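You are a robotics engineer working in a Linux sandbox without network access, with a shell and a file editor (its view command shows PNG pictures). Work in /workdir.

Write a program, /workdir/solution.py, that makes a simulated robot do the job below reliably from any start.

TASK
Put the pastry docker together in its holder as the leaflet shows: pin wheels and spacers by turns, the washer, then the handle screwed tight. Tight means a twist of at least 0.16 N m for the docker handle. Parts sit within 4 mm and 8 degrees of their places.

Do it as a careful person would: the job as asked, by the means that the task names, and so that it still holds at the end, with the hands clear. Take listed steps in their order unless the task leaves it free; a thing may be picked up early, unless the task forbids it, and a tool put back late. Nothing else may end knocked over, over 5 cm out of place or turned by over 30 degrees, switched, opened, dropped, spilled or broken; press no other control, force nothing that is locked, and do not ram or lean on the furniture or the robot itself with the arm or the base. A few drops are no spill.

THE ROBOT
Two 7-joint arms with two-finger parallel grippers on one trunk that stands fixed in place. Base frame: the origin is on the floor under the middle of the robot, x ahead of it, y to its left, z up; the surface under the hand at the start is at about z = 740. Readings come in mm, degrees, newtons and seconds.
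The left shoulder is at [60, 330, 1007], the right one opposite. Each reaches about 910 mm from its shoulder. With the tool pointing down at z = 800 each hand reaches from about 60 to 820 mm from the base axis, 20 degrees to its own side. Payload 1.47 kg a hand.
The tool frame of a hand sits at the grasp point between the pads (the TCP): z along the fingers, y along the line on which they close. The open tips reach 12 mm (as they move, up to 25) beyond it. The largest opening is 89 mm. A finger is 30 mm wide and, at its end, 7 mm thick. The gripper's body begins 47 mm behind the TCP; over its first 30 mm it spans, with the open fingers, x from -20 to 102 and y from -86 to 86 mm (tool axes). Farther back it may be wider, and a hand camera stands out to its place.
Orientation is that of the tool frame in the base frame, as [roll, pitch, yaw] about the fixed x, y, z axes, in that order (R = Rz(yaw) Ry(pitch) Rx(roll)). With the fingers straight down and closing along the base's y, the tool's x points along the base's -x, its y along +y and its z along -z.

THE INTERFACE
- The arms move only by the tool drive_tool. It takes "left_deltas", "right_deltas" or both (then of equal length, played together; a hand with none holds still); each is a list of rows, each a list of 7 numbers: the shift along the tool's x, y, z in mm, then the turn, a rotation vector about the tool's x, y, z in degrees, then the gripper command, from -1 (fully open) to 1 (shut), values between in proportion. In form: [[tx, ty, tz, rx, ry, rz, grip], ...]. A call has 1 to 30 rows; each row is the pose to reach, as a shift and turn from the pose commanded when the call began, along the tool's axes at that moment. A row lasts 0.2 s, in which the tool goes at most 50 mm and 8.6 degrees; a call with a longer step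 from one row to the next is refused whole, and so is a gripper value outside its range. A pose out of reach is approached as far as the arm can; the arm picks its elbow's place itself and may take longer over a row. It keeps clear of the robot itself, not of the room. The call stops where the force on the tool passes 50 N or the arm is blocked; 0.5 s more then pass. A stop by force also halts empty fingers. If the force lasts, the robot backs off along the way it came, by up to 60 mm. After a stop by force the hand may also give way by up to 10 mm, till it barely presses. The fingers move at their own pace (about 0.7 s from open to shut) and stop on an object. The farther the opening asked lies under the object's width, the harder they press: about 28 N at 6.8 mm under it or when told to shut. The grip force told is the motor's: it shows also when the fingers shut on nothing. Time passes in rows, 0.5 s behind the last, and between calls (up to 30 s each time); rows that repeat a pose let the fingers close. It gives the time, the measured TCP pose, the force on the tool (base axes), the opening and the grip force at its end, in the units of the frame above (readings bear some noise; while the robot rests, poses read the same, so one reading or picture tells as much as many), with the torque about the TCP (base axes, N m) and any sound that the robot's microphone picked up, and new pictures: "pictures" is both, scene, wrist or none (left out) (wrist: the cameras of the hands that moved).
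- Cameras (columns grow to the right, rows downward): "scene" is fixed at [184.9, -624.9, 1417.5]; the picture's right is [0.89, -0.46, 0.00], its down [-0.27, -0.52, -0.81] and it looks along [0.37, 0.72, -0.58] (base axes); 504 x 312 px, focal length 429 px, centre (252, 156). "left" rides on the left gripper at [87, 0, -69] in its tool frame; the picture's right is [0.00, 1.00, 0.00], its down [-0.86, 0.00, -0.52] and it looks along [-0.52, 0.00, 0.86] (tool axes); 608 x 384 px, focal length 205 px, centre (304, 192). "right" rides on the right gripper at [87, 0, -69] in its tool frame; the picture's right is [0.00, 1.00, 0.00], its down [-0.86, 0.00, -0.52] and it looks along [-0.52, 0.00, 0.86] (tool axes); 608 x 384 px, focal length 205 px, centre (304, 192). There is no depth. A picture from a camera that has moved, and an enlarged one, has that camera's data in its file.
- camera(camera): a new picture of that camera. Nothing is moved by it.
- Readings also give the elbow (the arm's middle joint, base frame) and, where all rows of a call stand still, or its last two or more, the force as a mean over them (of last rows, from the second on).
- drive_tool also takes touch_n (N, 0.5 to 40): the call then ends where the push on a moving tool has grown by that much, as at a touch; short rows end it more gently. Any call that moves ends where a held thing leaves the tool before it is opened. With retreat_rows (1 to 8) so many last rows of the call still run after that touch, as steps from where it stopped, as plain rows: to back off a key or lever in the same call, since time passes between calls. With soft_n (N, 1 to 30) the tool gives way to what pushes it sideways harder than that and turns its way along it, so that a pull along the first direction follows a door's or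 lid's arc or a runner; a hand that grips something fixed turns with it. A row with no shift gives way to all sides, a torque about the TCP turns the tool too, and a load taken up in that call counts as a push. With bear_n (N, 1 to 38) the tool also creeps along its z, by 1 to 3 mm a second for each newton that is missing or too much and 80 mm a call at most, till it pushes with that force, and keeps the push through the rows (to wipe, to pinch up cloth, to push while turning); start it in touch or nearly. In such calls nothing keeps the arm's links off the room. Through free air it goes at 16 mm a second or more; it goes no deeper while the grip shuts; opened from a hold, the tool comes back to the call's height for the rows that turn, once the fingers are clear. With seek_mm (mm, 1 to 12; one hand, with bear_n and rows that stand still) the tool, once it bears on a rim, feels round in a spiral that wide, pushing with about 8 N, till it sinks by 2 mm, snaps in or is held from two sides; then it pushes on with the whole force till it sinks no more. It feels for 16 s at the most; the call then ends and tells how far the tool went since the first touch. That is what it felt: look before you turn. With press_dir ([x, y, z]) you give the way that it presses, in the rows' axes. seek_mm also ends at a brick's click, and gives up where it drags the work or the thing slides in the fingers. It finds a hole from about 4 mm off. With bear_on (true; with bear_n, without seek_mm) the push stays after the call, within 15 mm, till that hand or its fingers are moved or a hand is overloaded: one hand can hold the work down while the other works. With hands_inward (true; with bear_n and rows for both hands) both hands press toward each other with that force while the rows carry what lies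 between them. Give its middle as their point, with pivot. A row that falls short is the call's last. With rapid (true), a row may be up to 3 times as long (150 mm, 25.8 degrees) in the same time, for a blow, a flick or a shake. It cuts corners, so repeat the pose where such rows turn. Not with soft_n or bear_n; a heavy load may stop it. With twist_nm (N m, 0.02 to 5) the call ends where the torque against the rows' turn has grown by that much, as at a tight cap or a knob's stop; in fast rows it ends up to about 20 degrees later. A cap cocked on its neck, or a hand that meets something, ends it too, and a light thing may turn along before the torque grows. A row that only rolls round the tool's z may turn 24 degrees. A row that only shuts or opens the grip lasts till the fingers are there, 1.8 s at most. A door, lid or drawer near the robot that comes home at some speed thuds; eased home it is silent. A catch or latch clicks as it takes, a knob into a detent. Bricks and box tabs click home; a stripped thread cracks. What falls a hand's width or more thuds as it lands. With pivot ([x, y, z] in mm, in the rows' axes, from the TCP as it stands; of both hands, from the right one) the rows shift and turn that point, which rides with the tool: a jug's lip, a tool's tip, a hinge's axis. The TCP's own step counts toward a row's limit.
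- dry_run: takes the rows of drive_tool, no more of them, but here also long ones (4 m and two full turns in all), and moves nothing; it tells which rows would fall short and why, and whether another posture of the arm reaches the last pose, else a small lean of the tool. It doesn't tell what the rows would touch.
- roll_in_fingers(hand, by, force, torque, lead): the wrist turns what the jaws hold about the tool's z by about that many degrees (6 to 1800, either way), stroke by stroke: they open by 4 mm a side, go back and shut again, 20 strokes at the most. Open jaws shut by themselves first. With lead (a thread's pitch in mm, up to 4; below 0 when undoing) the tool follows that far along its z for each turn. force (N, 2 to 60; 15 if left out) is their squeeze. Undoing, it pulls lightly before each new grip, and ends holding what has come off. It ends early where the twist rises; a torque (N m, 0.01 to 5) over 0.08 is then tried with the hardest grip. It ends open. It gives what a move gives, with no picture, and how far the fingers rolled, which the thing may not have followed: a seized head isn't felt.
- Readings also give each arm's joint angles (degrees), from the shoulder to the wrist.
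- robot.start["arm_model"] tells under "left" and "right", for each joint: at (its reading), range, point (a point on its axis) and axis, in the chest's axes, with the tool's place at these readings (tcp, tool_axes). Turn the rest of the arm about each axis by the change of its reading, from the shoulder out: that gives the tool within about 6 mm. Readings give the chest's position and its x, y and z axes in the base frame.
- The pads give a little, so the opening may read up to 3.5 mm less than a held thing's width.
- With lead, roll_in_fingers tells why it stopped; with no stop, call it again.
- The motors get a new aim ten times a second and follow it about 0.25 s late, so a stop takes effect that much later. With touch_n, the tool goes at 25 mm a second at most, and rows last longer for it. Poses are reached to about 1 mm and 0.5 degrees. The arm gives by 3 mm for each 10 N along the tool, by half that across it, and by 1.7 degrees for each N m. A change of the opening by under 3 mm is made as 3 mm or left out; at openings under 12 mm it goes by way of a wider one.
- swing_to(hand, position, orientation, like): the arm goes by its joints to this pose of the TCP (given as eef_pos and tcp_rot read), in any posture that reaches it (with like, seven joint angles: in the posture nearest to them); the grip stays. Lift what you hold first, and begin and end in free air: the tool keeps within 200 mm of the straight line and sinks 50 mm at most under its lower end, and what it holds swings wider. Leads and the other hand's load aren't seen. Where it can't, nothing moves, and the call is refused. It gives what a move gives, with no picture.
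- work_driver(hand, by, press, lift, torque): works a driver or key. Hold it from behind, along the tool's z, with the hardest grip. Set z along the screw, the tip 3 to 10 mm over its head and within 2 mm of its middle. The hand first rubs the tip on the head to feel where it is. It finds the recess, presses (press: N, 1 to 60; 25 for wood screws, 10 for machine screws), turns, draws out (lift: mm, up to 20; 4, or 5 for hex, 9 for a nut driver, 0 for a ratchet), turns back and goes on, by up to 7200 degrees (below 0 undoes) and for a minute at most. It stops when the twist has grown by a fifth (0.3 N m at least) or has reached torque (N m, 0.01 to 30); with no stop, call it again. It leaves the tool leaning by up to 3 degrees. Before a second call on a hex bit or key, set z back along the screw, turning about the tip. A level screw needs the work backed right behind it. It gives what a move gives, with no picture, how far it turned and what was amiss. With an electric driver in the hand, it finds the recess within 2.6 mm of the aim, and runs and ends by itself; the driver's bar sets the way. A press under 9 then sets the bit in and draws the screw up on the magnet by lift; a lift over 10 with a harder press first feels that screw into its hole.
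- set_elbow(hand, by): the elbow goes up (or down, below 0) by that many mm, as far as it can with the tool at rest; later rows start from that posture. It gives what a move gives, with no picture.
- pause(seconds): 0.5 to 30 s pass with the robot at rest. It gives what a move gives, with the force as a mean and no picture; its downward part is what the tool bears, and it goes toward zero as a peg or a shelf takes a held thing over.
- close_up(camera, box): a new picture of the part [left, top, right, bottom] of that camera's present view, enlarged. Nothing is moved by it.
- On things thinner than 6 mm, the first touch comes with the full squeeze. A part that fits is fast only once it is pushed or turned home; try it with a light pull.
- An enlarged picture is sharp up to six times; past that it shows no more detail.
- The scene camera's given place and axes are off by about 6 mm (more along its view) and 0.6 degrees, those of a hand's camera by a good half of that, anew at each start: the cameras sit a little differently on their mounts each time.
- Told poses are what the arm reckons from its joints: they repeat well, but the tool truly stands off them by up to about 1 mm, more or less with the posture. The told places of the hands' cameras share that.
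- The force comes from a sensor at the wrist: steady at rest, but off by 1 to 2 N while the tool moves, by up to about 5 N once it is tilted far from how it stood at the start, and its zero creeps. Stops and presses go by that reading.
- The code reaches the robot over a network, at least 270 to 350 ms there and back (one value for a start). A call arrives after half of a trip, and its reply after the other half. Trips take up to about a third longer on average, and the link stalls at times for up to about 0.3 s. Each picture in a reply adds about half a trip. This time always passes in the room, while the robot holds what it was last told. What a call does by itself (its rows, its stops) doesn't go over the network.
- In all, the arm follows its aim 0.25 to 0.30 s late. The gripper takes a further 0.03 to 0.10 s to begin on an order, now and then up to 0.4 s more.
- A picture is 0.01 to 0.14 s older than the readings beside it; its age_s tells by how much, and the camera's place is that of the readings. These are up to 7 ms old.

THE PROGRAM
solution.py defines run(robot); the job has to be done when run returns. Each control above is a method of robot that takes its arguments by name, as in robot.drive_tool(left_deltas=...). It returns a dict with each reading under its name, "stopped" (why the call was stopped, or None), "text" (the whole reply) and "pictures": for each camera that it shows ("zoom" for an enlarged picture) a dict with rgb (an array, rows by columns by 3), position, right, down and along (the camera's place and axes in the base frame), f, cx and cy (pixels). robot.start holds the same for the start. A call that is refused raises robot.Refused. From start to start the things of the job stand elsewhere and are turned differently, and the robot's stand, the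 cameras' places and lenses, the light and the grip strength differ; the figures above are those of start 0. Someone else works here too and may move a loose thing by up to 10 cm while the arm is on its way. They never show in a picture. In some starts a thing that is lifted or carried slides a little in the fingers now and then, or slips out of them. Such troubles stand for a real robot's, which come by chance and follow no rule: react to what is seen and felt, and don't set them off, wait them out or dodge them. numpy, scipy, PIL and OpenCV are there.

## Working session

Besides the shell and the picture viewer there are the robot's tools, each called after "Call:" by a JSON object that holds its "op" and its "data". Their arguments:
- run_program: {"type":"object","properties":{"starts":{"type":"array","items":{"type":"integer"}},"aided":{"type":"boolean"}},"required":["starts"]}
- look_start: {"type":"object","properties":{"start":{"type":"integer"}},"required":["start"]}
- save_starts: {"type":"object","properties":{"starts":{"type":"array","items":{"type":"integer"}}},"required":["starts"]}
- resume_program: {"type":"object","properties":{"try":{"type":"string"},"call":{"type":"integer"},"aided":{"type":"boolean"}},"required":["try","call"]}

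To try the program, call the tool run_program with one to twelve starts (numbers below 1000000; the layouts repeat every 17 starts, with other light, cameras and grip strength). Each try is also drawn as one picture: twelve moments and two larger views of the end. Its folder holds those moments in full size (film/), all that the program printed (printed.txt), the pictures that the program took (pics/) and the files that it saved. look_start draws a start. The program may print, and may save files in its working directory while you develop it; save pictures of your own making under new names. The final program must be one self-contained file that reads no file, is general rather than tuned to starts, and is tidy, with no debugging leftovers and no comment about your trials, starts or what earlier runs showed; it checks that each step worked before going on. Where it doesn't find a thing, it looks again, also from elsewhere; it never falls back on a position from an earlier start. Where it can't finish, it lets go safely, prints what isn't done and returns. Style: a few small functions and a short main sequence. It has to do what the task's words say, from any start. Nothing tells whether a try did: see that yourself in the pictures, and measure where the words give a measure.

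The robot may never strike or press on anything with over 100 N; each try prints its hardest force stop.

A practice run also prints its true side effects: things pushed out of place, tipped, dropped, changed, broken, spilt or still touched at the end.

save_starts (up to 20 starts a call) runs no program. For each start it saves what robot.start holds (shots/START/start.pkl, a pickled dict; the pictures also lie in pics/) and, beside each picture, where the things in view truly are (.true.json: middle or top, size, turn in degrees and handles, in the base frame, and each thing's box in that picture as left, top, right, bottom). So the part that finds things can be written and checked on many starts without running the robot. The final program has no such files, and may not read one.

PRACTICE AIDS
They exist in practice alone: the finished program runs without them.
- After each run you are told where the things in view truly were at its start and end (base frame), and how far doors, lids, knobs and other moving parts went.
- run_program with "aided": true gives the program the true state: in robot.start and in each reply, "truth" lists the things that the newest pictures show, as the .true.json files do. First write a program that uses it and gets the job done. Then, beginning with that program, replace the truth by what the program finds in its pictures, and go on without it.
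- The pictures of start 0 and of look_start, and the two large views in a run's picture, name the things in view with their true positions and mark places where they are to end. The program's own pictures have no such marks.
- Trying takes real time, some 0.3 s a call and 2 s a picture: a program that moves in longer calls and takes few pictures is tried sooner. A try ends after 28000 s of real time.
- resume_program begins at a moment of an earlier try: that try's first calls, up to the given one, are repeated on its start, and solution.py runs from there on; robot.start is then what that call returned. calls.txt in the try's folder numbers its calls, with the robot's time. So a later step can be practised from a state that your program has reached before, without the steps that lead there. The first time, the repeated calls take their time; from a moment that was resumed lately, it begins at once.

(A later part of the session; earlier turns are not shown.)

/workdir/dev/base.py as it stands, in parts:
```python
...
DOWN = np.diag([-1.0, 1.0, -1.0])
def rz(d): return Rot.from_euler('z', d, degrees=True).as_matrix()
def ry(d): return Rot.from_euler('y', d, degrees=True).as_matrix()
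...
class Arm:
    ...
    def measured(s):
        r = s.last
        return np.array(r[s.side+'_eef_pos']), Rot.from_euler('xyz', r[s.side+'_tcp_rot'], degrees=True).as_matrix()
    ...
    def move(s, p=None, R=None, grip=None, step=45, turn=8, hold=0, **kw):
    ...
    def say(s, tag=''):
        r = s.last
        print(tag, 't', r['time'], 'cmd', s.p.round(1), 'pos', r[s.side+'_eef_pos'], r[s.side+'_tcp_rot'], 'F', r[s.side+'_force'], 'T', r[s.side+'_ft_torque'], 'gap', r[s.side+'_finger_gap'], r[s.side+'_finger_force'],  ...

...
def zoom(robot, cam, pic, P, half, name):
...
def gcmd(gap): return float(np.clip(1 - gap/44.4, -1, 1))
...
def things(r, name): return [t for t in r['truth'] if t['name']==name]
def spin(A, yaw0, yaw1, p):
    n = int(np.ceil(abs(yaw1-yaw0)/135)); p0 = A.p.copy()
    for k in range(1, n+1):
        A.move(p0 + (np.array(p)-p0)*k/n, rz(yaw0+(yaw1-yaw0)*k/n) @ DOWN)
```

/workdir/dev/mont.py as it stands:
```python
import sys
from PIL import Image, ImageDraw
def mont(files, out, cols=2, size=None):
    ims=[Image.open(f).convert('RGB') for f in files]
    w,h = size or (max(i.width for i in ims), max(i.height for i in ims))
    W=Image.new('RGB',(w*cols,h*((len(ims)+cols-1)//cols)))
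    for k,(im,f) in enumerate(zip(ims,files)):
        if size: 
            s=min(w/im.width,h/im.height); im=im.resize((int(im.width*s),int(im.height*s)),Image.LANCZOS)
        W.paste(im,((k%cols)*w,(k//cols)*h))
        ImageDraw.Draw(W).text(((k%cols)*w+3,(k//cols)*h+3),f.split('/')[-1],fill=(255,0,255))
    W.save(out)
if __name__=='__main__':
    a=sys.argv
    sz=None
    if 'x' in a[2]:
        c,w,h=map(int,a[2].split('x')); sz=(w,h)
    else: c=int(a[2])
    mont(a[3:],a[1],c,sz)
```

```bash
cd /workdir; grep -vE "^\['time|^\[\(|^\[\]" runs/005_start0/printed.txt | grep -vE "^(down|hover|open|above)" | sed -e 's/J \[.*//' -e 's/: the force on the tool changed.*//' | cut -c1-170; R=runs/005_start0; python3 dev/mont.py v/m.png 3 $R/{p0_pre,p0_held,p0_after,p1_pre,p1_held,p1_after,p9_pre,p9_held,p9_after}.png
```

```text
 t 8.5 cmd [560. 150. 990.] pos [560.2, 150.1, 990.4] [-179.9, 0.2, 89.9] F [0.0, 0.0, -0.3] T [0.0, 0.0, 0.01] gap 88.7 0.0 
 t 17.0 cmd [ 560. -190.  990.] pos [560.2, -190.0, 989.6] [-179.9, -0.2, -90.1] F [-0.2, -0.4, 0.3] T [0.05, -0.03, 0.01] gap 88.7 0.0 
===== 0 (0, 0)
grip t 24.8 cmd [675.  195.  779.7] pos [674.8, 194.7, 779.7] [-179.9, 0.2, 89.9] F [0.4, 0.0, 0.4] T [0.02, 0.05, 0.01] gap 56.9 24.7 
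in t 37.6 cmd [590. -20. 892.] pos [590.1, -20.0, 891.8] [-179.8, 0.2, 89.9] F [0.0, 0.0, -0.2] T [0.01, 0.01, 0.01] gap 56.9 24.7 
===== 1 (0, 0)
grip t 51.2 cmd [ 505. -130.  783.] pos [505.2, -130.2, 782.8] [-180.0, 0.0, -89.8] F [0.0, 0.1, 0.2] T [-0.01, 0.0, 0.0] gap 23.9 24.5 
in t 63.7 cmd [590. -20. 892.] pos [590.3, -19.5, 892.2] [180.0, 0.0, -89.8] F [0.3, -0.4, -0.4] T [0.04, 0.04, 0.0] gap 23.9 24.5 
===== 2 (1, 0)
grip t 79.1 cmd [675.   95.  779.7] pos [675.0, 94.7, 779.9] [-179.8, 0.2, 89.9] F [0.2, -0.2, 0.5] T [0.01, 0.0, -0.01] gap 56.3 23.9 
in t 92.8 cmd [591. -20. 892.] pos [591.2, -20.2, 892.4] [-179.8, 0.2, 89.9] F [-0.2, 0.1, -0.3] T [-0.01, -0.01, 0.0] gap 56.0 23.4 
===== 3 (0, 1)
grip t 106.3 cmd [ 505. -195.  783.] pos [505.4, -194.8, 782.8] [-180.0, 0.0, -89.8] F [-0.3, -0.2, 0.2] T [0.04, -0.06, 0.01] gap 23.9 24.8 
in t 120.5 cmd [590. -19. 892.] pos [590.2, -18.4, 892.0] [-180.0, -0.1, -89.8] F [0.4, -0.5, -0.4] T [0.05, 0.04, 0.0] gap 23.9 25.2 
===== 4 (2, 0)
grip t 133.9 cmd [585.  195.  779.7] pos [584.3, 195.1, 780.2] [-179.8, 0.1, 89.9] F [-0.1, -0.1, -0.1] T [0.0, -0.01, -0.01] gap 54.7 27.0 
in t 146.4 cmd [592. -20. 892.] pos [592.2, -19.7, 892.3] [-179.8, 0.2, 89.9] F [0.0, 0.0, -0.2] T [0.0, 0.01, 0.0] gap 54.7 27.3 
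===== 5 (0, 2)
grip t 159.6 cmd [ 575. -130.  783.] pos [575.6, -129.4, 783.2] [180.0, 0.0, -89.8] F [0.0, -0.4, 0.2] T [0.05, 0.0, 0.01] gap 23.9 25.7 
STOPPED stopped in row 23 (right hand)
in t 172.1 cmd [591.  -17.4 902.1] pos [591.0, -17.4, 902.1] [180.0, -0.1, -89.8] F [-0.2, -0.4, 0.3] T [0.01, 0.0, 0.0] gap 23.2 23.2 
seek t 189.8 cmd [591.6 -15.2 901.9] pos [591.6, -15.2, 901.9] [179.7, -0.5, -91.2] F [-7.4, -7.8, 9.8] T [-0.23, 0.21, -0.04] gap 22.3 26.8 
STOPPED stopped in row 4 (right hand)
in2 t 191.5 cmd [592.1 -15.5 902.1] pos [592.1, -15.5, 902.1] [179.7, -0.6, -91.2] F [-0.9, -1.7, 0.7] T [0.02, -0.02, 0.0] gap 22.3 26.4 
===== 6 (3, 0)
grip t 205.2 cmd [585.   95.  779.7] pos [584.0, 94.9, 780.4] [-179.8, 0.2, 89.9] F [-0.4, 0.1, 0.1] T [-0.01, -0.05, 0.0] gap 56.0 23.4 
STOPPED stopped in row 20 (left hand)
in t 216.9 cmd [592.4 -20.8 905.1] pos [592.4, -20.8, 905.1] [-179.8, 0.2, 89.9] F [-0.3, 0.2, 0.5] T [-0.03, 0.02, 0.0] gap 56.0 22.6 
seek t 234.6 cmd [587.7 -19.9 904.8] pos [587.7, -19.9, 904.8] [179.6, 0.6, 89.5] F [1.2, -1.6, 6.4] T [-0.08, -0.1, -0.01] gap 56.0 22.4 
STOPPED stopped in row 4 (left hand)
in2 t 236.4 cmd [588.9 -19.6 904.6] pos [588.9, -19.6, 904.6] [179.3, 0.8, 89.6] F [-0.1, 0.0, 0.3] T [-0.03, -0.03, 0.0] gap 56.0 22.3 
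===== 7 (0, 3)
grip t 250.7 cmd [ 575. -195.  783.] pos [574.9, -194.2, 782.7] [179.7, -0.6, -91.2] F [0.0, -0.4, 0.0] T [0.06, 0.0, 0.0] gap 23.9 23.7 
STOPPED stopped in row 16 (right hand)
in t 262.4 cmd [591.  -17.3 921.9] pos [591.0, -17.3, 921.9] [179.7, -0.6, -91.2] F [0.0, -0.3, 0.1] T [0.01, 0.0, 0.01] gap 23.6 23.0 
seek t 280.1 cmd [587.  -19.9 921.9] pos [587.0, -19.9, 921.9] [-179.4, -0.5, -92.2] F [4.0, -1.1, 7.3] T [0.0, -0.24, -0.01] gap 23.2 27.2 
STOPPED stopped in row 4 (right hand)
in2 t 282.0 cmd [587.2 -18.9 922.1] pos [587.2, -18.9, 922.1] [-179.2, -0.3, -92.2] F [0.8, -0.1, 0.6] T [0.03, -0.02, 0.01] gap 23.2 27.6 
===== 8 (0, 0)
grip t 296.5 cmd [502.  145.  779.7] pos [502.2, 144.6, 779.1] [179.3, 0.8, 89.5] F [0.0, 0.0, 0.1] T [0.0, 0.0, 0.01] gap 56.9 24.8 
STOPPED stopped in row 14 (left hand)
in t 308.9 cmd [590.5 -20.7 923.4] pos [590.5, -20.7, 923.4] [179.3, 0.8, 89.5] F [-0.3, 0.2, 0.5] T [-0.01, -0.03, 0.01] gap 56.9 24.4 
seek t 326.5 cmd [590.9 -17.  923.2] pos [590.9, -17.0, 923.2] [179.2, 1.4, 89.1] F [-3.1, -5.9, 8.0] T [-0.11, 0.09, 0.0] gap 56.9 24.6 
STOPPED stopped in row 4 (left hand)
in2 t 328.4 cmd [591.6 -17.4 922.4] pos [591.6, -17.4, 922.4] [179.0, 1.6, 89.0] F [-0.1, -0.1, -0.7] T [-0.06, 0.01, 0.0] gap 56.9 24.3 
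===== 9 (0, 0)
grip t 344.9 cmd [ 655.  -130.   782.7] pos [655.4, -129.8, 782.9] [-179.2, -0.3, -92.2] F [0.0, -0.2, -0.1] T [0.04, -0.02, 0.0] gap 29.5 23.4 
STOPPED stopped in row 9 (right hand)
in t 354.8 cmd [590.3 -19.7 941.4] pos [590.3, -19.7, 941.4] [-179.3, -0.3, -92.2] F [-0.2, 0.1, 0.6] T [-0.01, 0.01, 0.0] gap 29.5 23.1 
seek t 372.4 cmd [590.6 -24.4 941.5] pos [590.6, -24.4, 941.5] [-178.8, 0.2, -92.2] F [0.1, 3.2, 7.6] T [0.15, 0.03, -0.01] gap 29.5 23.1 
STOPPED stopped in row 4 (right hand)
in2 t 374.2 cmd [590.3 -24.1 941.6] pos [590.3, -24.1, 941.6] [-178.6, 0.5, -92.1] F [-0.3, -0.1, 0.5] T [0.08, -0.03, 0.0] gap 29.5 22.6 
```

View /workdir/v/m.png

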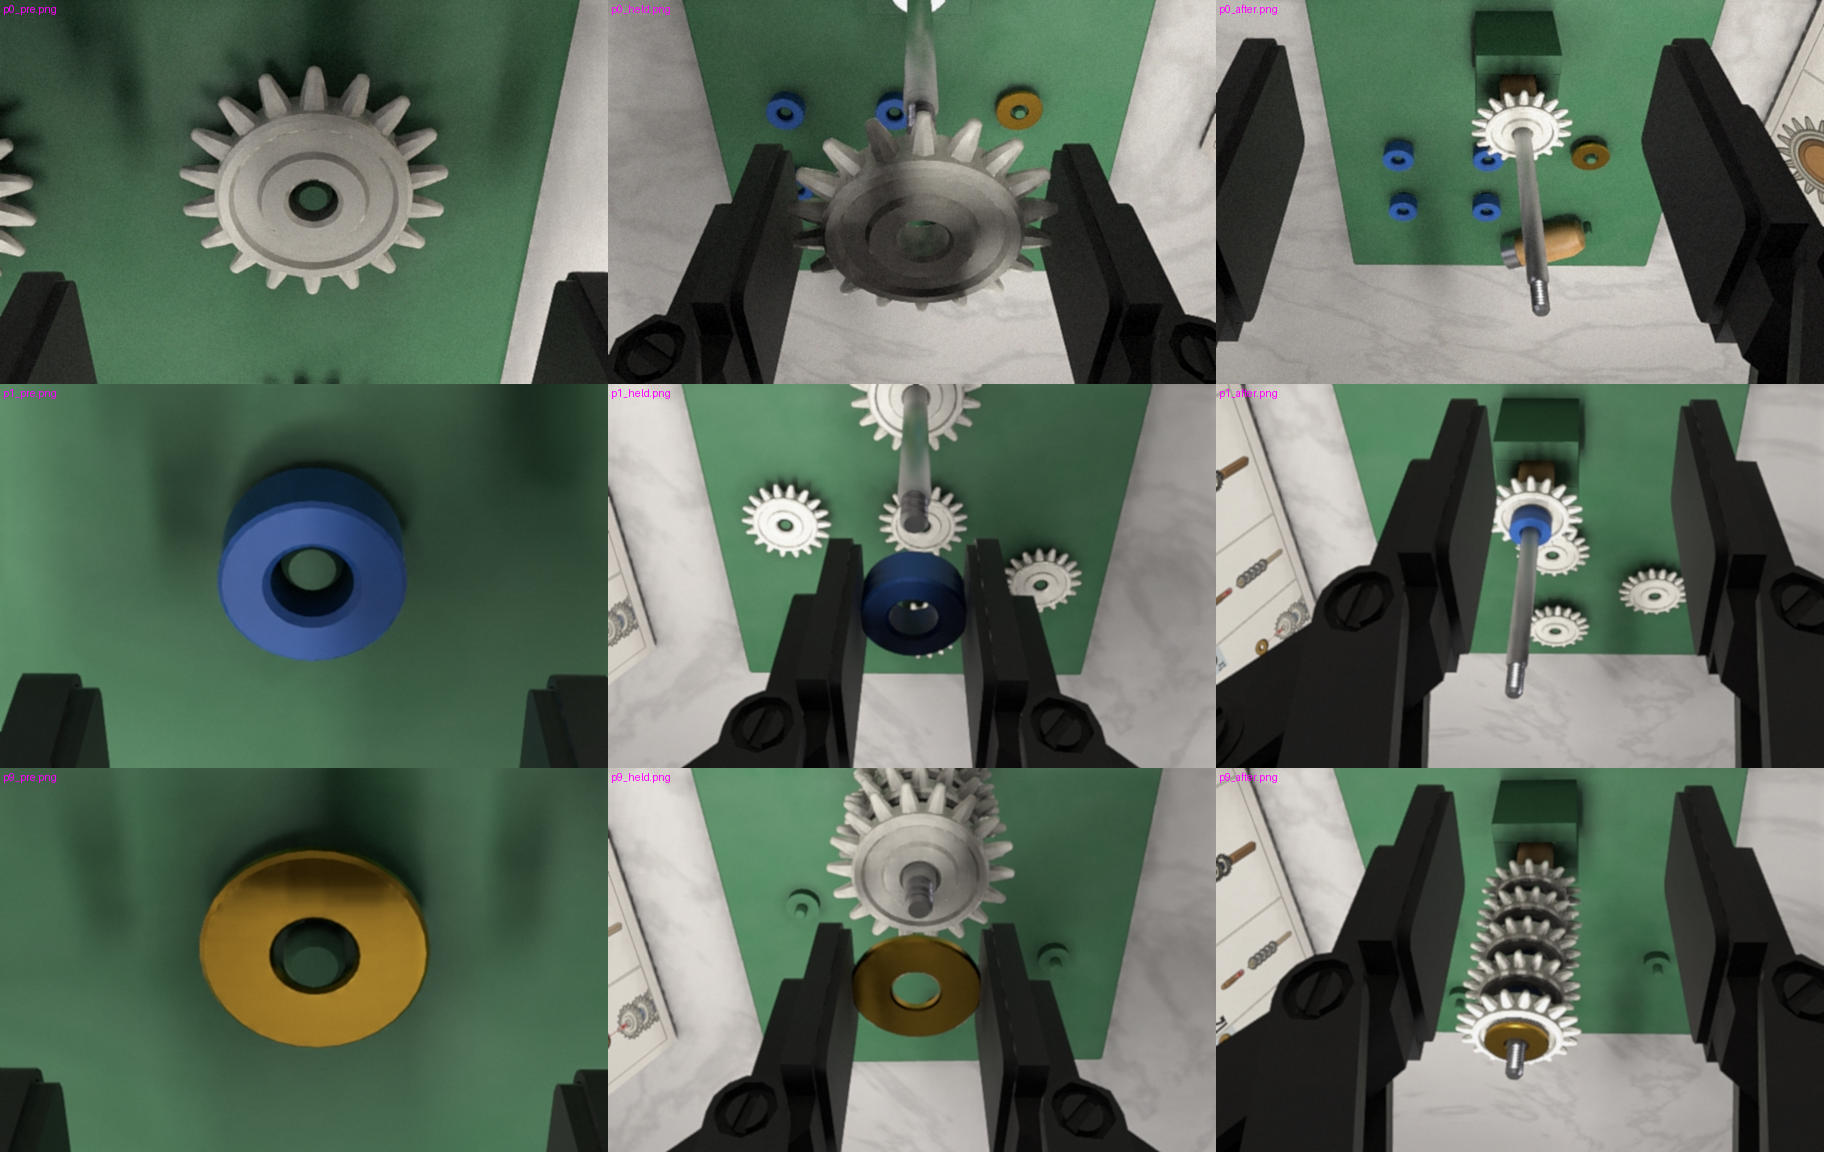

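```bash
cd /workdir && ls -l --time-style=full-iso runs/005_start0/{solution.py,p0_pre.png,p9_after.png,printed.txt} solution.py; python3 -c "
import pickle
r=pickle.load(open('runs/003_start0/z_leaf.pkl','rb'))
print([t for t in r['truth'] if 'leaf' in t['name']])
import json
for i in range(17):
    for cam in ['scene','right','left']:
        L=[t for t in json.load(open(f'shots/{i}/pics/000_{cam}.true.json'))['things'] if t['name'] not in ('pin wheel','spacer','brass washer','docker handle','docker axle','green prep board')]
        if L: print(i,L[0]); break
"
cat > dev/e4.py <<'EOF'
def note(r): print('   ', [l for l in r['text'].split('\n') if not l.startswith(('left_','right_','chest','time','right joints','left joints'))])
def H(r): 
    print('   ', [(t['name'], t['centre'], t['yaw'], t['tilt']) for t in r.get('truth', []) if t['name'] in ('docker handle','docker axle')])
    return (things(r, 'docker handle') or [None])[0]
def pose(yaw, tilt=0):
    return rz(yaw) @ ry(-tilt) @ DOWN
def snap(robot, A, P, half, tag):
    r = robot.camera(camera=A.side); H(r)
    zoom(robot, A.side, r['pictures'][A.side], P, half, tag)
    r = robot.camera(camera='scene'); Image.fromarray(r['pictures']['scene']['rgb']).save(tag+'_s.png')
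    return H(r)
def run(robot):
    A = Arm(robot, 'right'); B = Arm(robot, 'left')
    B.move([450, 300, 1000], grip=-1)
    c = np.array([626, -240, 768.5]); az = 30
    # camera on the ferrule side
    spin(A, -270, -360+az, [c[0], c[1], 860]) if False else None
    A.grip = gcmd(50)
    spin(A, -270, az, [c[0], c[1], 860]) if False else spin(A, -270, az-180, [c[0], c[1], 860]); A.say()
    snap(robot, A, c, 70, 'h0')
    A.move([c[0], c[1], 782.5], step=20); A.move(grip=1, hold=3); A.say('grip')
    A.move([c[0], c[1], 815], step=10); snap(robot, A, A.p-[0,0,14], 110, 'h1')
    spot = np.array([560, -255, 769.5])
    spin(A, az-180, -270, [spot[0], spot[1], 815]); A.say()
    r = A.move([spot[0], spot[1], 775], step=4, touch_n=3); A.say('laid')
    A.move(grip=gcmd(50), hold=2); A.move([spot[0], spot[1], 850])
    spin(A, -270, -90, [spot[0], spot[1], 850]); A.say()
    h = snap(robot, A, spot, 70, 'h2')
    c = np.array(h['centre']); az = h['yaw']-90
    print(c, az)
    u = np.array([np.cos(np.radians(az)), np.sin(np.radians(az)), 0])
    R = pose(az, -50)
    g = c + u*10
    tcp = g - R[:,2]*23.5*0 
    # lowest finger corner 2 mm over the board
    low = (R @ np.array([-15, 0, 25.5]))[2]
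    s = (757 - low - g[2]) / (-R[2,2])
    tcp = g - R[:,2]*s; print('tcp', tcp, s)
    A.move(tcp - R[:,2]*60, R); A.say(); snap(robot, A, c, 70, 'h3')
    A.move(tcp, step=10, touch_n=5); A.say('at'); A.move(grip=1, hold=3); A.say('grip')
    A.move(tcp+[0,0,70], step=15); snap(robot, A, c+[0,0,70], 110, 'h4')
    A.move([spot[0], spot[1], 870], pose(az, 0)); A.say()
    spin(A, az, -270, [spot[0], spot[1], 870])
    R2 = pose(-270, 40)
    foot = R.T @ (c - u*36.5 - tcp); print('foot', foot)
    t2 = np.array([spot[0], spot[1], 755]) - R2 @ foot
    A.move(t2+[0,0,20], R2); A.say(); snap(robot, A, spot+[0,0,40], 110, 'h5')
    A.move(t2-[0,0,5], step=2, touch_n=3); A.say('stood'); print(t2)
    A.move(grip=gcmd(55), hold=2)
    A.move(A.p - R2[:,2]*60); snap(robot, A, spot+[0,0,20], 80, 'h6')
    A.move([spot[0], spot[1], 880], pose(-270)); A.say()
    h = snap(robot, A, spot+[0,0,20], 80, 'h7')
    c = np.array(h['centre'])
    A.move([c[0], c[1], 880]); A.move([c[0], c[1], 755+52], step=15); A.move(grip=1, hold=3); A.say('grip')
    A.move([c[0], c[1], 1010]); snap(robot, A, A.p-[0,0,20], 110, 'h8')
    A.move([590, -20, 932+52+10]); A.say(); snap(robot, A, A.p-[0,0,40], 110, 'h9')
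    r = A.move([590, -20, 932+52-15], step=1.5, touch_n=5); A.say('on'); snap(robot, A, A.p-[0,0,40], 70, 'h10')
EOF
cat dev/base.py dev/e4.py > solution.py
```

```text
-rw-r--r-- 1 agent agent 324573 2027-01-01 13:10:13.804866913 +0000 runs/005_start0/p0_pre.png
-rw-r--r-- 1 agent agent 255915 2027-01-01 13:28:42.564919919 +0000 runs/005_start0/p9_after.png
-rw-r--r-- 1 agent agent  27816 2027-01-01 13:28:41.828919884 +0000 runs/005_start0/printed.txt
-rw-r--r-- 1 agent agent   6019 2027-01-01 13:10:00.698888876 +0000 runs/005_start0/solution.py
-rw-r--r-- 1 agent agent   6019 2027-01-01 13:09:51.348941884 +0000 solution.py
[{'name': 'docker leaflet', 'centre': [897.0, 27.0, 873.0], 'size': [420.0, 193.0, 265.0], 'yaw': -92.0, 'tilt': 0, 'foot_top_z': [740.0, 1005.0]}]
```

Call:
{"op": "resume_program", "data": {"try": "005_start0", "call": 164, "aided": true}}

```text
start 0: the program ran to its end; ended at 471 s after 62 calls; force stops 0; side effects: dk handle is still touched; picture: runs/006_start0/film.png
truly, at the start (base frame, mm): pin wheel middle [675.0, 195.0, 767.0], turned -90.0 degrees; spacer middle [505.0, -130.0, 764.0], turned -90.0 degrees; pin wheel middle [675.0, 95.0, 767.0], turned -83.0 degrees; spacer middle [505.0, -195.0, 764.0], turned -90.0 degrees; pin wheel middle [585.0, 195.0, 767.0], turned -76.0 degrees; spacer middle [575.0, -130.0, 764.0], turned -90.0 degrees; pin wheel middle [585.0, 95.0, 767.0], turned -69.0 degrees; spacer middle [575.0, -195.0, 764.0], turned -90.0 degrees; pin wheel middle [502.0, 145.0, 767.0], turned -62.0 degrees; brass washer middle [655.0, -130.0, 764.0], turned -90.0 degrees; docker handle middle [626.0, -240.0, 768.0], turned 120.0 degrees; docker axle middle [590.0, -20.0, 844.0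], turned -90.0 degrees; green prep board middle [590.0, -20.0, 770.0], turned -90.0 degrees
truly, at the end (base frame, mm): pin wheel middle [590.0, -20.0, 832.0], turned -90.0 degrees; spacer middle [590.0, -20.0, 842.0], turned -91.0 degrees; pin wheel middle [590.0, -20.0, 852.0], turned -82.0 degrees; spacer middle [590.0, -20.0, 862.0], turned -89.0 degrees; pin wheel middle [590.0, -20.0, 872.0], turned -77.0 degrees; spacer middle [590.0, -20.0, 881.0], turned -115.0 degrees; pin wheel middle [590.0, -20.0, 891.0], turned -70.0 degrees; spacer middle [590.0, -21.0, 901.0], turned -76.0 degrees; pin wheel middle [590.0, -21.0, 911.0], turned -61.0 degrees; brass washer middle [590.0, -21.0, 917.0], turned -80.0 degrees; docker handle middle [589.0, -20.0, 962.0], turned -114.0 degrees; docker axle middle [590.0, -20.0, 844.0], turned -90.0 degrees; green prep board middle [590.0, -20.0, 770.0], turned -90.0 degrees; docker leaflet middle [897.0, 27.0, 873.0], turned -92.0 degrees
    [('docker handle', [560.0, -256.0, 811.0], -114.0, 1), ('docker axle', [590.0, -20.0, 844.0], -90.0, 0)]
STOPPED stopped in row 12 (right hand): the force on the tool changed by as much as was asked; the commanded pose now lies on the row's line, as far along as the tool got
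stood t 444.4 cmd [ 560.4 -271.8  821.7] pos [560.4, -271.8, 821.7] [-179.9, 39.7, -90.2] F [-0.4, -0.6, -0.7] T [0.15, -0.08, -0.08] gap 27.2 27.4 J [-3.5, 23.8, -4.8, 115.8, 50.2, 59.1, 48.1]
[ 560.         -271.88175069  821.61888704]
    [('docker handle', [561.0, -256.0, 791.0], -114.0, 0), ('docker axle', [590.0, -20.0, 844.0], -90.0, 0)]
    [('docker handle', [561.0, -256.0, 791.0], -114.0, 0), ('docker axle', [590.0, -20.0, 844.0], -90.0, 0)]
 t 451.2 cmd [ 560. -255.  880.] pos [560.4, -255.9, 879.9] [-179.8, 0.2, -90.2] F [0.1, -0.3, 0.0] T [0.05, 0.01, 0.0] gap 55.3 0.0 J [16.9, 12.5, -9.0, 116.7, 2.7, 50.8, 96.7]
    [('docker handle', [561.0, -256.0, 791.0], -114.0, 0), ('docker axle', [590.0, -20.0, 844.0], -90.0, 0)]
    [('docker handle', [561.0, -256.0, 791.0], -114.0, 0), ('docker axle', [590.0, -20.0, 844.0], -90.0, 0)]
grip t 458.0 cmd [ 561. -256.  807.] pos [560.2, -256.3, 807.3] [-179.8, 0.2, -90.1] F [0.1, -0.2, -0.1] T [0.08, 0.01, -0.01] gap 27.2 27.6 J [16.3, 19.9, -8.2, 120.0, 4.7, 40.1, 95.1]
    [('docker handle', [561.0, -256.0, 995.0], -114.0, 0), ('docker axle', [590.0, -20.0, 844.0], -90.0, 0)]
    [('docker handle', [561.0, -256.0, 995.0], -114.0, 0), ('docker axle', [590.0, -20.0, 844.0], -90.0, 0)]
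 t 463.8 cmd [590. -20. 994.] pos [589.4, -20.3, 995.8] [-179.8, 0.2, -90.1] F [-0.1, -0.5, -1.2] T [0.09, -0.03, 0.0] gap 27.2 28.0 J [30.7, 28.3, -0.5, 74.1, 0.3, 77.3, 120.2]
    [('docker handle', [589.0, -20.0, 980.0], -114.0, 0), ('docker axle', [590.0, -20.0, 844.0], -90.0, 0)]
    [('docker handle', [589.0, -20.0, 980.0], -114.0, 0), ('docker axle', [590.0, -20.0, 844.0], -90.0, 0)]
STOPPED stopped in row 16 (right hand): the force on the tool changed by as much as was asked; the commanded pose now lies on the row's line, as far along as the tool got
on t 469.6 cmd [589.  -20.2 977.3] pos [589.0, -20.2, 977.3] [-179.9, 0.2, -90.1] F [-0.4, -0.4, -0.1] T [0.06, -0.02, 0.0] gap 27.2 27.9 J [30.7, 28.4, -0.5, 77.0, 0.4, 74.4, 120.2]
    [('docker handle', [589.0, -20.0, 962.0], -114.0, 0), ('docker axle', [590.0, -20.0, 844.0], -90.0, 0)]
    [('docker handle', [589.0, -20.0, 962.0], -114.0, 0), ('docker axle', [590.0, -20.0, 844.0], -90.0, 0)]
```

```bash
cd /workdir; R=runs/006_start0; sed -e 's/: the force on the tool changed.*//' $R/printed.txt | uniq | cut -c1-200 | head -36; python3 dev/mont.py v/m.png 4x456x288 $R/{h0,h1,h2,h3,h4,h5,h5_s,h6,h7,h8,h9,h10}.png
```

```text
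 t 386.0 cmd [ 626. -240.  860.] pos [626.0, -239.7, 861.0] [180.0, 0.0, 30.2] F [-0.2, -0.2, -0.3] T [0.04, -0.04, 0.0] gap 49.7 0.1 J [6.0, 25.9, 3.5, 100.3, -1.8, 53.8, -20.0]
    [('docker handle', [626.0, -240.0, 768.0], 120.0, 89), ('docker axle', [590.0, -20.0, 844.0], -90.0, 0)]
grip t 391.6 cmd [ 626.  -240.   782.5] pos [625.8, -240.7, 782.9] [180.0, 0.0, 30.0] F [-0.2, -0.1, -0.2] T [0.0, -0.06, 0.0] gap 27.2 28.1 J [6.2, 33.2, 3.1, 103.1, -2.4, 43.8, -19.4]
    [('docker handle', [625.0, -240.0, 801.0], 124.0, 89), ('docker axle', [590.0, -20.0, 844.0], -90.0, 0)]
    [('docker handle', [625.0, -241.0, 800.0], 124.0, 89), ('docker axle', [590.0, -20.0, 844.0], -90.0, 0)]
 t 399.0 cmd [ 560. -255.  815.] pos [559.7, -255.3, 816.0] [179.8, 0.0, -90.0] F [-0.2, -0.2, -1.0] T [0.04, -0.04, 0.0] gap 27.2 28.3 J [25.3, 19.8, -17.4, 119.3, 8.8, 42.3, 92.2]
STOPPED stopped in row 11 (right hand)
laid t 402.0 cmd [ 559.5 -255.4  782.6] pos [559.5, -255.4, 782.6] [179.8, 0.0, -89.8] F [-0.4, -0.2, 0.1] T [0.02, -0.02, 0.01] gap 27.2 27.9 J [24.4, 23.8, -16.3, 120.0, 10.7, 37.8, 90.7]
 t 411.7 cmd [ 560. -255.  850.] pos [560.1, -255.2, 850.2] [179.7, 0.0, 89.9] F [0.0, 0.2, -0.2] T [-0.01, -0.01, 0.0] gap 50.0 0.1 J [3.3, 15.1, 5.5, 118.4, -2.0, 46.3, -80.0]
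    [('docker handle', [559.0, -255.0, 768.0], 4.0, 89), ('docker axle', [590.0, -20.0, 844.0], -90.0, 0)]
[ 559. -255.  768.] -86.0
tcp [ 561.10098735 -285.04551894  784.88175069] 26.263341793448657
 t 416.6 cmd [ 564.3 -330.9  823.4] pos [564.3, -330.6, 822.8] [-180.0, -49.7, 93.8] F [-0.3, -0.4, -0.1] T [0.1, -0.05, -0.07] gap 50.0 0.1 J [-28.8, 32.8, 12.2, 105.7, 41.9, 69.9, -136.0]
    [('docker handle', [559.0, -255.0, 768.0], 4.0, 89), ('docker axle', [590.0, -20.0, 844.0], -90.0, 0)]
at t 421.6 cmd [ 561.1 -285.   784.9] pos [561.2, -284.8, 784.1] [-180.0, -49.7, 93.8] F [-0.3, -0.2, -0.2] T [0.09, -0.06, -0.07] gap 50.0 0.1 J [-24.2, 35.3, 12.8, 109.4, 46.0, 62.6, -138.2]
grip t 424.5 cmd [ 561.1 -285.   784.9] pos [561.8, -285.0, 784.7] [-180.0, -49.7, 93.8] F [-0.2, -0.6, -0.4] T [0.13, -0.04, -0.06] gap 27.2 28.2 J [-24.2, 35.3, 12.8, 109.3, 45.9, 62.7, -138.1]
    [('docker handle', [559.0, -255.0, 840.0], 7.0, 89), ('docker axle', [590.0, -20.0, 844.0], -90.0, 0)]
    [('docker handle', [559.0, -255.0, 839.0], 7.0, 89), ('docker axle', [590.0, -20.0, 844.0], -90.0, 0)]
 t 430.7 cmd [ 560. -255.  870.] pos [560.6, -254.8, 869.7] [179.7, 0.1, 93.6] F [0.0, -0.4, -1.0] T [0.08, -0.01, 0.0] gap 27.2 27.7 J [0.9, 13.4, 8.0, 117.3, -2.5, 49.2, -83.2]
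foot [2.98896239e+01 3.82802223e-14 6.18844084e+01]
 t 439.3 cmd [ 560.  -271.9  841.6] pos [559.8, -271.3, 841.7] [-179.9, 39.8, -90.1] F [-0.3, -0.4, -1.1] T [0.12, -0.04, -0.05] gap 27.2 27.8 J [-3.3, 21.4, -5.2, 115.9, 49.1, 60.8, 50.0]
    [('docker handle', [560.0, -256.0, 811.0], -114.0, 1), ('docker axle', [590.0, -20.0, 844.0], -90.0, 0)]
STOPPED stopped in row 12 (right hand)
stood t 444.4 cmd [ 560.4 -271.8  821.7] pos [560.4, -271.8, 821.7] [-179.9, 39.7, -90.2] F [-0.4, -0.6, -0.7] T [0.15, -0.08, -0.08] gap 27.2 27.4 J [-3.5, 23.8, -4.8, 115.8, 50.2, 59.1, 48.1]
[ 560.         -271.88175069  821.61888704]
    [('docker handle', [561.0, -256.0, 791.0], -114.0, 0), ('docker axle', [590.0, -20.0, 844.0], -90.0, 0)]
 t 451.2 cmd [ 560. -255.  880.] pos [560.4, -255.9, 879.9] [-179.8, 0.2, -90.2] F [0.1, -0.3, 0.0] T [0.05, 0.01, 0.0] gap 55.3 0.0 J [16.9, 12.5, -9.0, 116.7, 2.7, 50.8, 96.7]
    [('docker handle', [561.0, -256.0, 791.0], -114.0, 0), ('docker axle', [590.0, -20.0, 844.0], -90.0, 0)]
grip t 458.0 cmd [ 561. -256.  807.] pos [560.2, -256.3, 807.3] [-179.8, 0.2, -90.1] F [0.1, -0.2, -0.1] T [0.08, 0.01, -0.01] gap 27.2 27.6 J [16.3, 19.9, -8.2, 120.0, 4.7, 40.1, 95.1]
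    [('docker handle', [561.0, -256.0, 995.0], -114.0, 0), ('docker axle', [590.0, -20.0, 844.0], -90.0, 0)]
 t 463.8 cmd [590. -20. 994.] pos [589.4, -20.3, 995.8] [-179.8, 0.2, -90.1] F [-0.1, -0.5, -1.2] T [0.09, -0.03, 0.0] gap 27.2 28.0 J [30.7, 28.3, -0.5, 74.1, 0.3, 77.3, 120.2]
    [('docker handle', [589.0, -20.0, 980.0], -114.0, 0), ('docker axle', [590.0, -20.0, 844.0], -90.0, 0)]
STOPPED stopped in row 16 (right hand)
on t 469.6 cmd [589.  -20.2 977.3] pos [589.0, -20.2, 977.3] [-179.9, 0.2, -90.1] F [-0.4, -0.4, -0.1] T [0.06, -0.02, 0.0] gap 27.2 27.9 J [30.7, 28.4, -0.5, 77.0, 0.4, 74.4, 120.2]
    [('docker handle', [589.0, -20.0, 962.0], -114.0, 0), ('docker axle', [590.0, -20.0, 844.0], -90.0, 0)]
```

View /workdir/v/m.png

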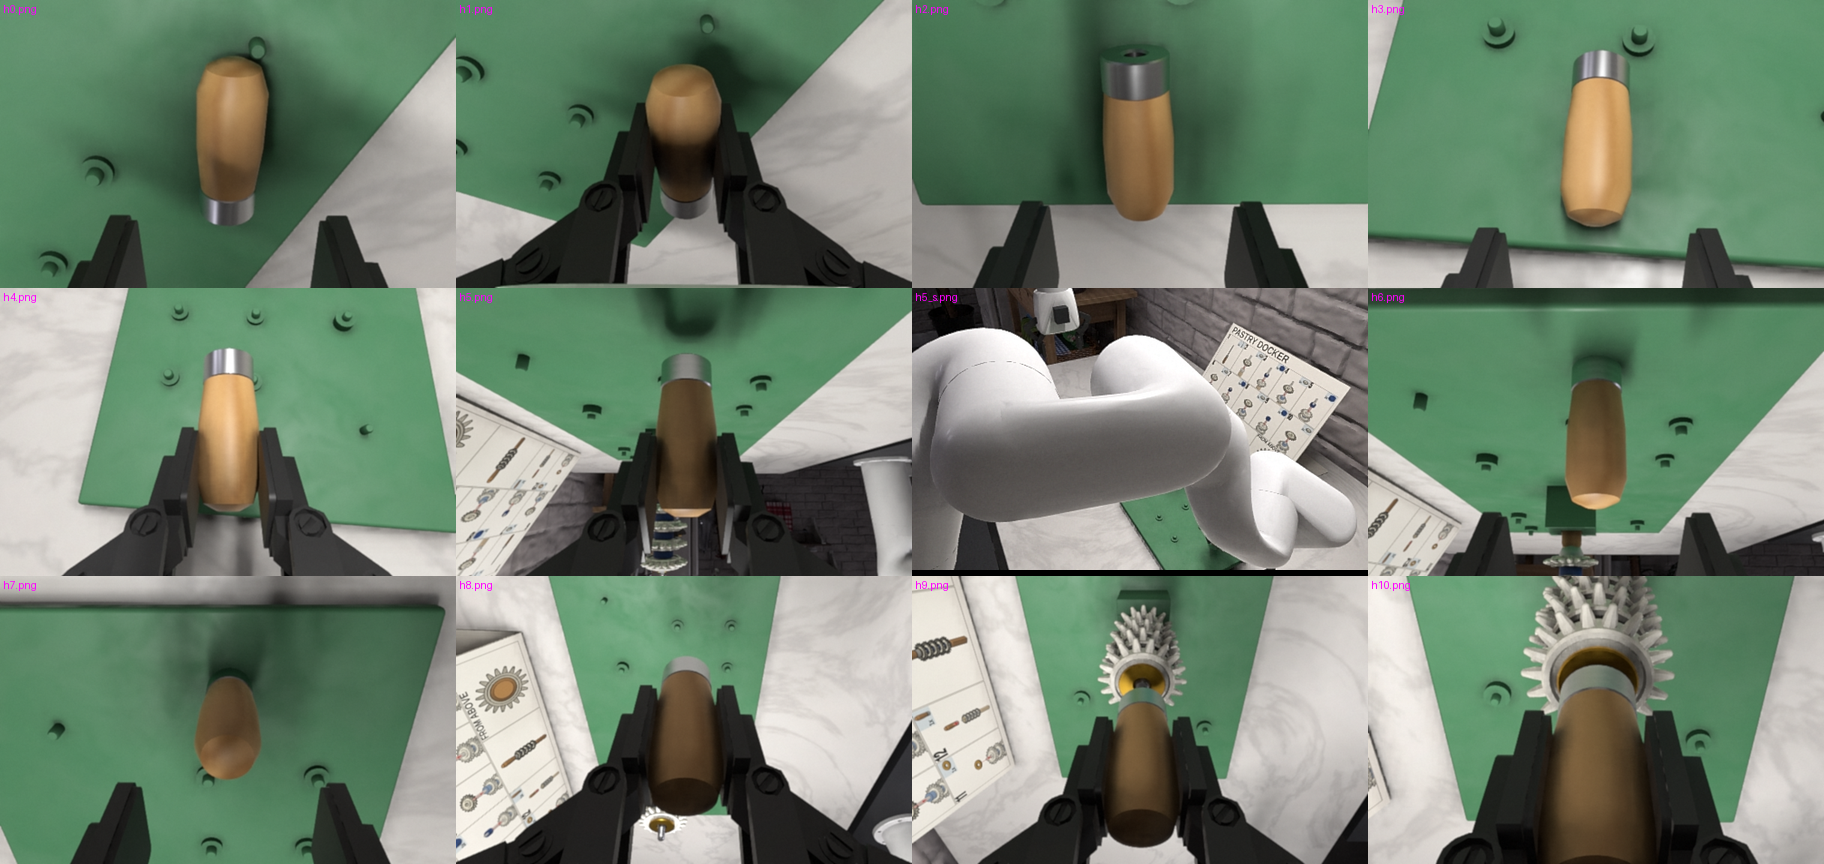

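```bash
cd /workdir && head -2 runs/006_start0/calls.txt; tail -6 runs/006_start0/calls.txt; ls -l --time-style=full-iso runs/005_start0/p*_*.png runs/006_start0/{solution.py,h0.png,h5.png,h10.png} | awk '{print $7,$9}' | cut -c1-8,19- | sort | tr '\n' ';'
cat > dev/e5.py <<'EOF'
def note(r): print('   ', [l for l in r['text'].split('\n') if not l.startswith(('left_','right_','chest','time','right joints','left joints'))])
def H(r): 
    print('   ', [(t['name'], t['centre'], t['yaw'], t['tilt']) for t in r.get('truth', []) if t['name'] in ('docker handle','docker axle','brass washer')])
def run(robot):
    A = Arm(robot, 'right'); A.grip = 1
    for k in range(3):
        try:
            r = robot.roll_in_fingers(hand='right', by=1800 if k else 360, force=15, torque=0.25, lead=1.5)
        except robot.Refused as e:
            print('refused', e); break
        A.last = r; A.p, A.R = A.measured(); A.say('roll'); note(r); print({k:v for k,v in r.items() if not k.startswith(('left_','right_','chest')) and k not in ('text','truth','pictures')}, r['stopped'])
        r = robot.camera(camera='right'); H(r)
        zoom(robot, 'right', r['pictures']['right'], [590,-20,940], 70, f'r{k}')
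EOF
cat dev/base.py dev/e5.py > solution.py
```

```text
1 4.2 s drive_tool
2 8.5 s drive_tool
221 464.7 s close_up
222 465.3 s camera
223 469.6 s drive_tool
224 470.0 s camera
225 470.5 s close_up
226 471.1 s camera
13:10:13 runs/005_start0/p0_pre.png;13:10:25 runs/005_start0/p0_held.png;13:10:36 runs/005_start0/p0_after.png;13:10:39 runs/005_start0/p1_pre.png;13:10:51 runs/005_start0/p1_held.png;13:11:07 runs/005_start0/p1_after.png;13:11:11 runs/005_start0/p2_pre.png;13:11:22 runs/005_start0/p2_held.png;13:11:39 runs/005_start0/p2_after.png;13:11:42 runs/005_start0/p3_pre.png;13:11:54 runs/005_start0/p3_held.png;13:12:13 runs/005_start0/p3_after.png;13:12:17 runs/005_start0/p4_pre.png;13:12:29 runs/005_start0/p4_held.png;13:12:53 runs/005_start0/p4_after.png;13:12:56 runs/005_start0/p5_pre.png;13:13:08 runs/005_start0/p5_held.png;13:15:35 runs/005_start0/p5_after.png;13:15:39 runs/005_start0/p6_pre.png;13:15:53 runs/005_start0/p6_held.png;13:18:22 runs/005_start0/p6_after.png;13:18:24 runs/005_start0/p7_pre.png;13:18:41 runs/005_start0/p7_held.png;13:21:50 runs/005_start0/p7_after.png;13:21:54 runs/005_start0/p8_pre.png;13:22:10 runs/005_start0/p8_held.png;13:24:43 runs/005_start0/p8_after.png;13:24:47 runs/005_start0/p9_pre.png;13:25:08 runs/005_start0/p9_held.png;13:28:42 runs/005_start0/p9_after.png;13:35:33 runs/006_start0/solution.py;13:53:40 runs/006_start0/h0.png;13:54:55 runs/006_start0/h5.png;13:56:00 runs/006_start0/h10.png;
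```

```bash
cd /workdir && python3 - <<'EOF'
a=open('dev/e4.py').read().replace('def run(robot):','def part1(robot):')
a=a.replace("""    r = robot.camera(camera='scene'); Image.fromarray(r['pictures']['scene']['rgb']).save(tag+'_s.png')
    return H(r)""","    return H(r)")
b=open('dev/e5.py').read()
b=b[b.index('def run'):].replace("    A = Arm(robot, 'right'); A.grip = 1\n","    A = part1(robot)\n")
open('dev/e45.py','w').write(a+"    return A\n"+b)
EOF
cat dev/base.py dev/e45.py > solution.py
```

```text
(no output)
```

Call:
{"op": "resume_program", "data": {"try": "005_start0", "call": 164, "aided": true}}

```text
start 0: the program ran to its end; ended at 581 s after 60 calls; force stops 0; side effects: none; picture: runs/007_start0/film.png
truly, at the start (base frame, mm): pin wheel middle [675.0, 195.0, 767.0], turned -90.0 degrees; spacer middle [505.0, -130.0, 764.0], turned -90.0 degrees; pin wheel middle [675.0, 95.0, 767.0], turned -83.0 degrees; spacer middle [505.0, -195.0, 764.0], turned -90.0 degrees; pin wheel middle [585.0, 195.0, 767.0], turned -76.0 degrees; spacer middle [575.0, -130.0, 764.0], turned -90.0 degrees; pin wheel middle [585.0, 95.0, 767.0], turned -69.0 degrees; spacer middle [575.0, -195.0, 764.0], turned -90.0 degrees; pin wheel middle [502.0, 145.0, 767.0], turned -62.0 degrees; brass washer middle [655.0, -130.0, 764.0], turned -90.0 degrees; docker handle middle [626.0, -240.0, 768.0], turned 120.0 degrees; docker axle middle [590.0, -20.0, 844.0], turned -90.0 degrees; green prep board middle [590.0, -20.0, 770.0], turned -90.0 degrees
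truly, at the end (base frame, mm): pin wheel middle [590.0, -20.0, 832.0], turned -92.0 degrees; pin wheel middle [590.0, -20.0, 852.0], turned -84.0 degrees; pin wheel middle [590.0, -20.0, 871.0], turned -78.0 degrees; pin wheel middle [590.0, -20.0, 891.0], turned -72.0 degrees; spacer middle [590.0, -20.0, 901.0], turned -78.0 degrees; pin wheel middle [590.0, -20.0, 911.0], turned -63.0 degrees; brass washer middle [590.0, -20.0, 917.0], turned -82.0 degrees; docker handle middle [590.0, -20.0, 957.0], turned -113.0 degrees; docker axle middle [590.0, -20.0, 844.0], turned -92.0 degrees; green prep board middle [590.0, -20.0, 770.0], turned -90.0 degrees; docker leaflet middle [897.0, 27.0, 873.0], turned -92.0 degrees
', [590.0, -20.0, 844.0], -90.0, 0)]
    [('docker handle', [561.0, -255.0, 995.0], -114.0, 0), ('docker axle', [590.0, -20.0, 844.0], -90.0, 0)]
 t 459.3 cmd [590. -20. 994.] pos [589.6, -20.9, 994.4] [-179.7, 0.0, -90.0] F [0.2, -0.9, -1.2] T [0.15, 0.02, 0.0] gap 27.2 28.5 J [31.0, 28.2, -0.9, 74.4, 0.3, 77.1, 120.2]
    [('docker handle', [590.0, -20.0, 979.0], -114.0, 0), ('docker axle', [590.0, -20.0, 844.0], -90.0, 0)]
    [('docker handle', [590.0, -20.0, 979.0], -114.0, 0), ('docker axle', [590.0, -20.0, 844.0], -90.0, 0)]
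STOPPED stopped in row 16 (right hand): the force on the tool changed by as much as was asked; the commanded pose now lies on the row's line, as far along as the tool got
on t 464.5 cmd [589.3 -21.1 977.3] pos [589.3, -21.1, 977.3] [-179.9, 0.0, -90.0] F [0.1, -0.3, -0.1] T [0.03, 0.07, 0.0] gap 27.2 27.5 J [31.0, 28.4, -0.9, 76.9, 0.4, 74.6, 120.0]
    [('docker handle', [590.0, -20.0, 962.0], -114.0, 0), ('docker axle', [590.0, -20.0, 844.0], -90.0, 0)]
    [('docker handle', [590.0, -20.0, 962.0], -114.0, 0), ('docker axle', [590.0, -20.0, 844.0], -90.0, 0)]
roll t 492.4 cmd [589.7 -20.1 976.5] pos [589.7, -20.1, 976.5] [179.6, 0.0, -89.9] F [0.0, -0.5, -0.6] T [0.09, 0.0, -0.01] gap 41.2 0.1 J [32.9, 29.2, -3.6, 75.8, 2.0, 75.4, 119.1]
    ['fingers rolled: 360.0', 'strokes: 3']
{'stopped': None, 'time': 492.4, 'fingers rolled': 360.0, 'strokes': 3} None
    [('docker handle', [590.0, -20.0, 960.0], -114.0, 0), ('docker axle', [590.0, -20.0, 844.0], -93.0, 0)]
roll t 554.0 cmd [589.2 -20.6 974.5] pos [589.2, -20.6, 974.5] [-179.8, 1.1, -130.4] F [-0.2, -0.1, -0.2] T [0.03, -0.04, 0.0] gap 40.3 0.0 J [39.3, 28.0, -12.2, 78.9, 6.1, 72.7, 157.1]
    ['fingers rolled: 940.0', 'strokes: 6']
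{'stopped': None, 'time': 554.0, 'fingers rolled': 940.0, 'strokes': 6} None
    [('docker handle', [590.0, -20.0, 957.0], 28.0, 0), ('docker axle', [590.0, -20.0, 844.0], -92.0, 0)]
roll t 580.2 cmd [589.5 -20.3 974.2] pos [589.5, -20.3, 974.2] [-179.1, 0.5, -48.6] F [0.0, -0.1, -0.6] T [0.04, -0.01, 0.0] gap 41.2 0.2 J [29.8, 27.9, 0.3, 78.3, 0.5, 72.9, 78.6]
    ['fingers rolled: 139.0', 'strokes: 3', 'stopped: the twist at the wrist rose to the torque asked for']
{'stopped': 'the twist at the wrist rose to the torque asked for', 'time': 580.2, 'fingers rolled': 139.0, 'strokes': 3} the twist at the wrist rose to the torque asked for
    [('docker handle', [590.0, -20.0, 957.0], -113.0, 0), ('docker axle', [590.0, -20.0, 844.0], -92.0, 0)]
```

```bash
cd /workdir; R=runs/007_start0; tail -8 $R/calls.txt; ls -l --time-style=full-iso $R/{solution.py,h0.png,h10.png,r0.png,r1.png,r2.png} | awk '{print $7,$9}' | sort;  python3 dev/mont.py v/m.png 3 $R/{r0,r1,r2}.png
```

```text
217 492.8 s camera
218 493.3 s close_up
219 554.0 s roll_in_fingers
220 554.4 s camera
221 554.9 s close_up
222 580.2 s roll_in_fingers
223 580.5 s camera
224 581.0 s close_up
14:19:40.222024862 runs/007_start0/solution.py
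14:19:46.885066413 runs/007_start0/h0.png
14:22:18.525073662 runs/007_start0/h10.png
14:24:36.101080239 runs/007_start0/r0.png
14:29:55.097095489 runs/007_start0/r1.png
14:31:38.293100422 runs/007_start0/r2.png
```

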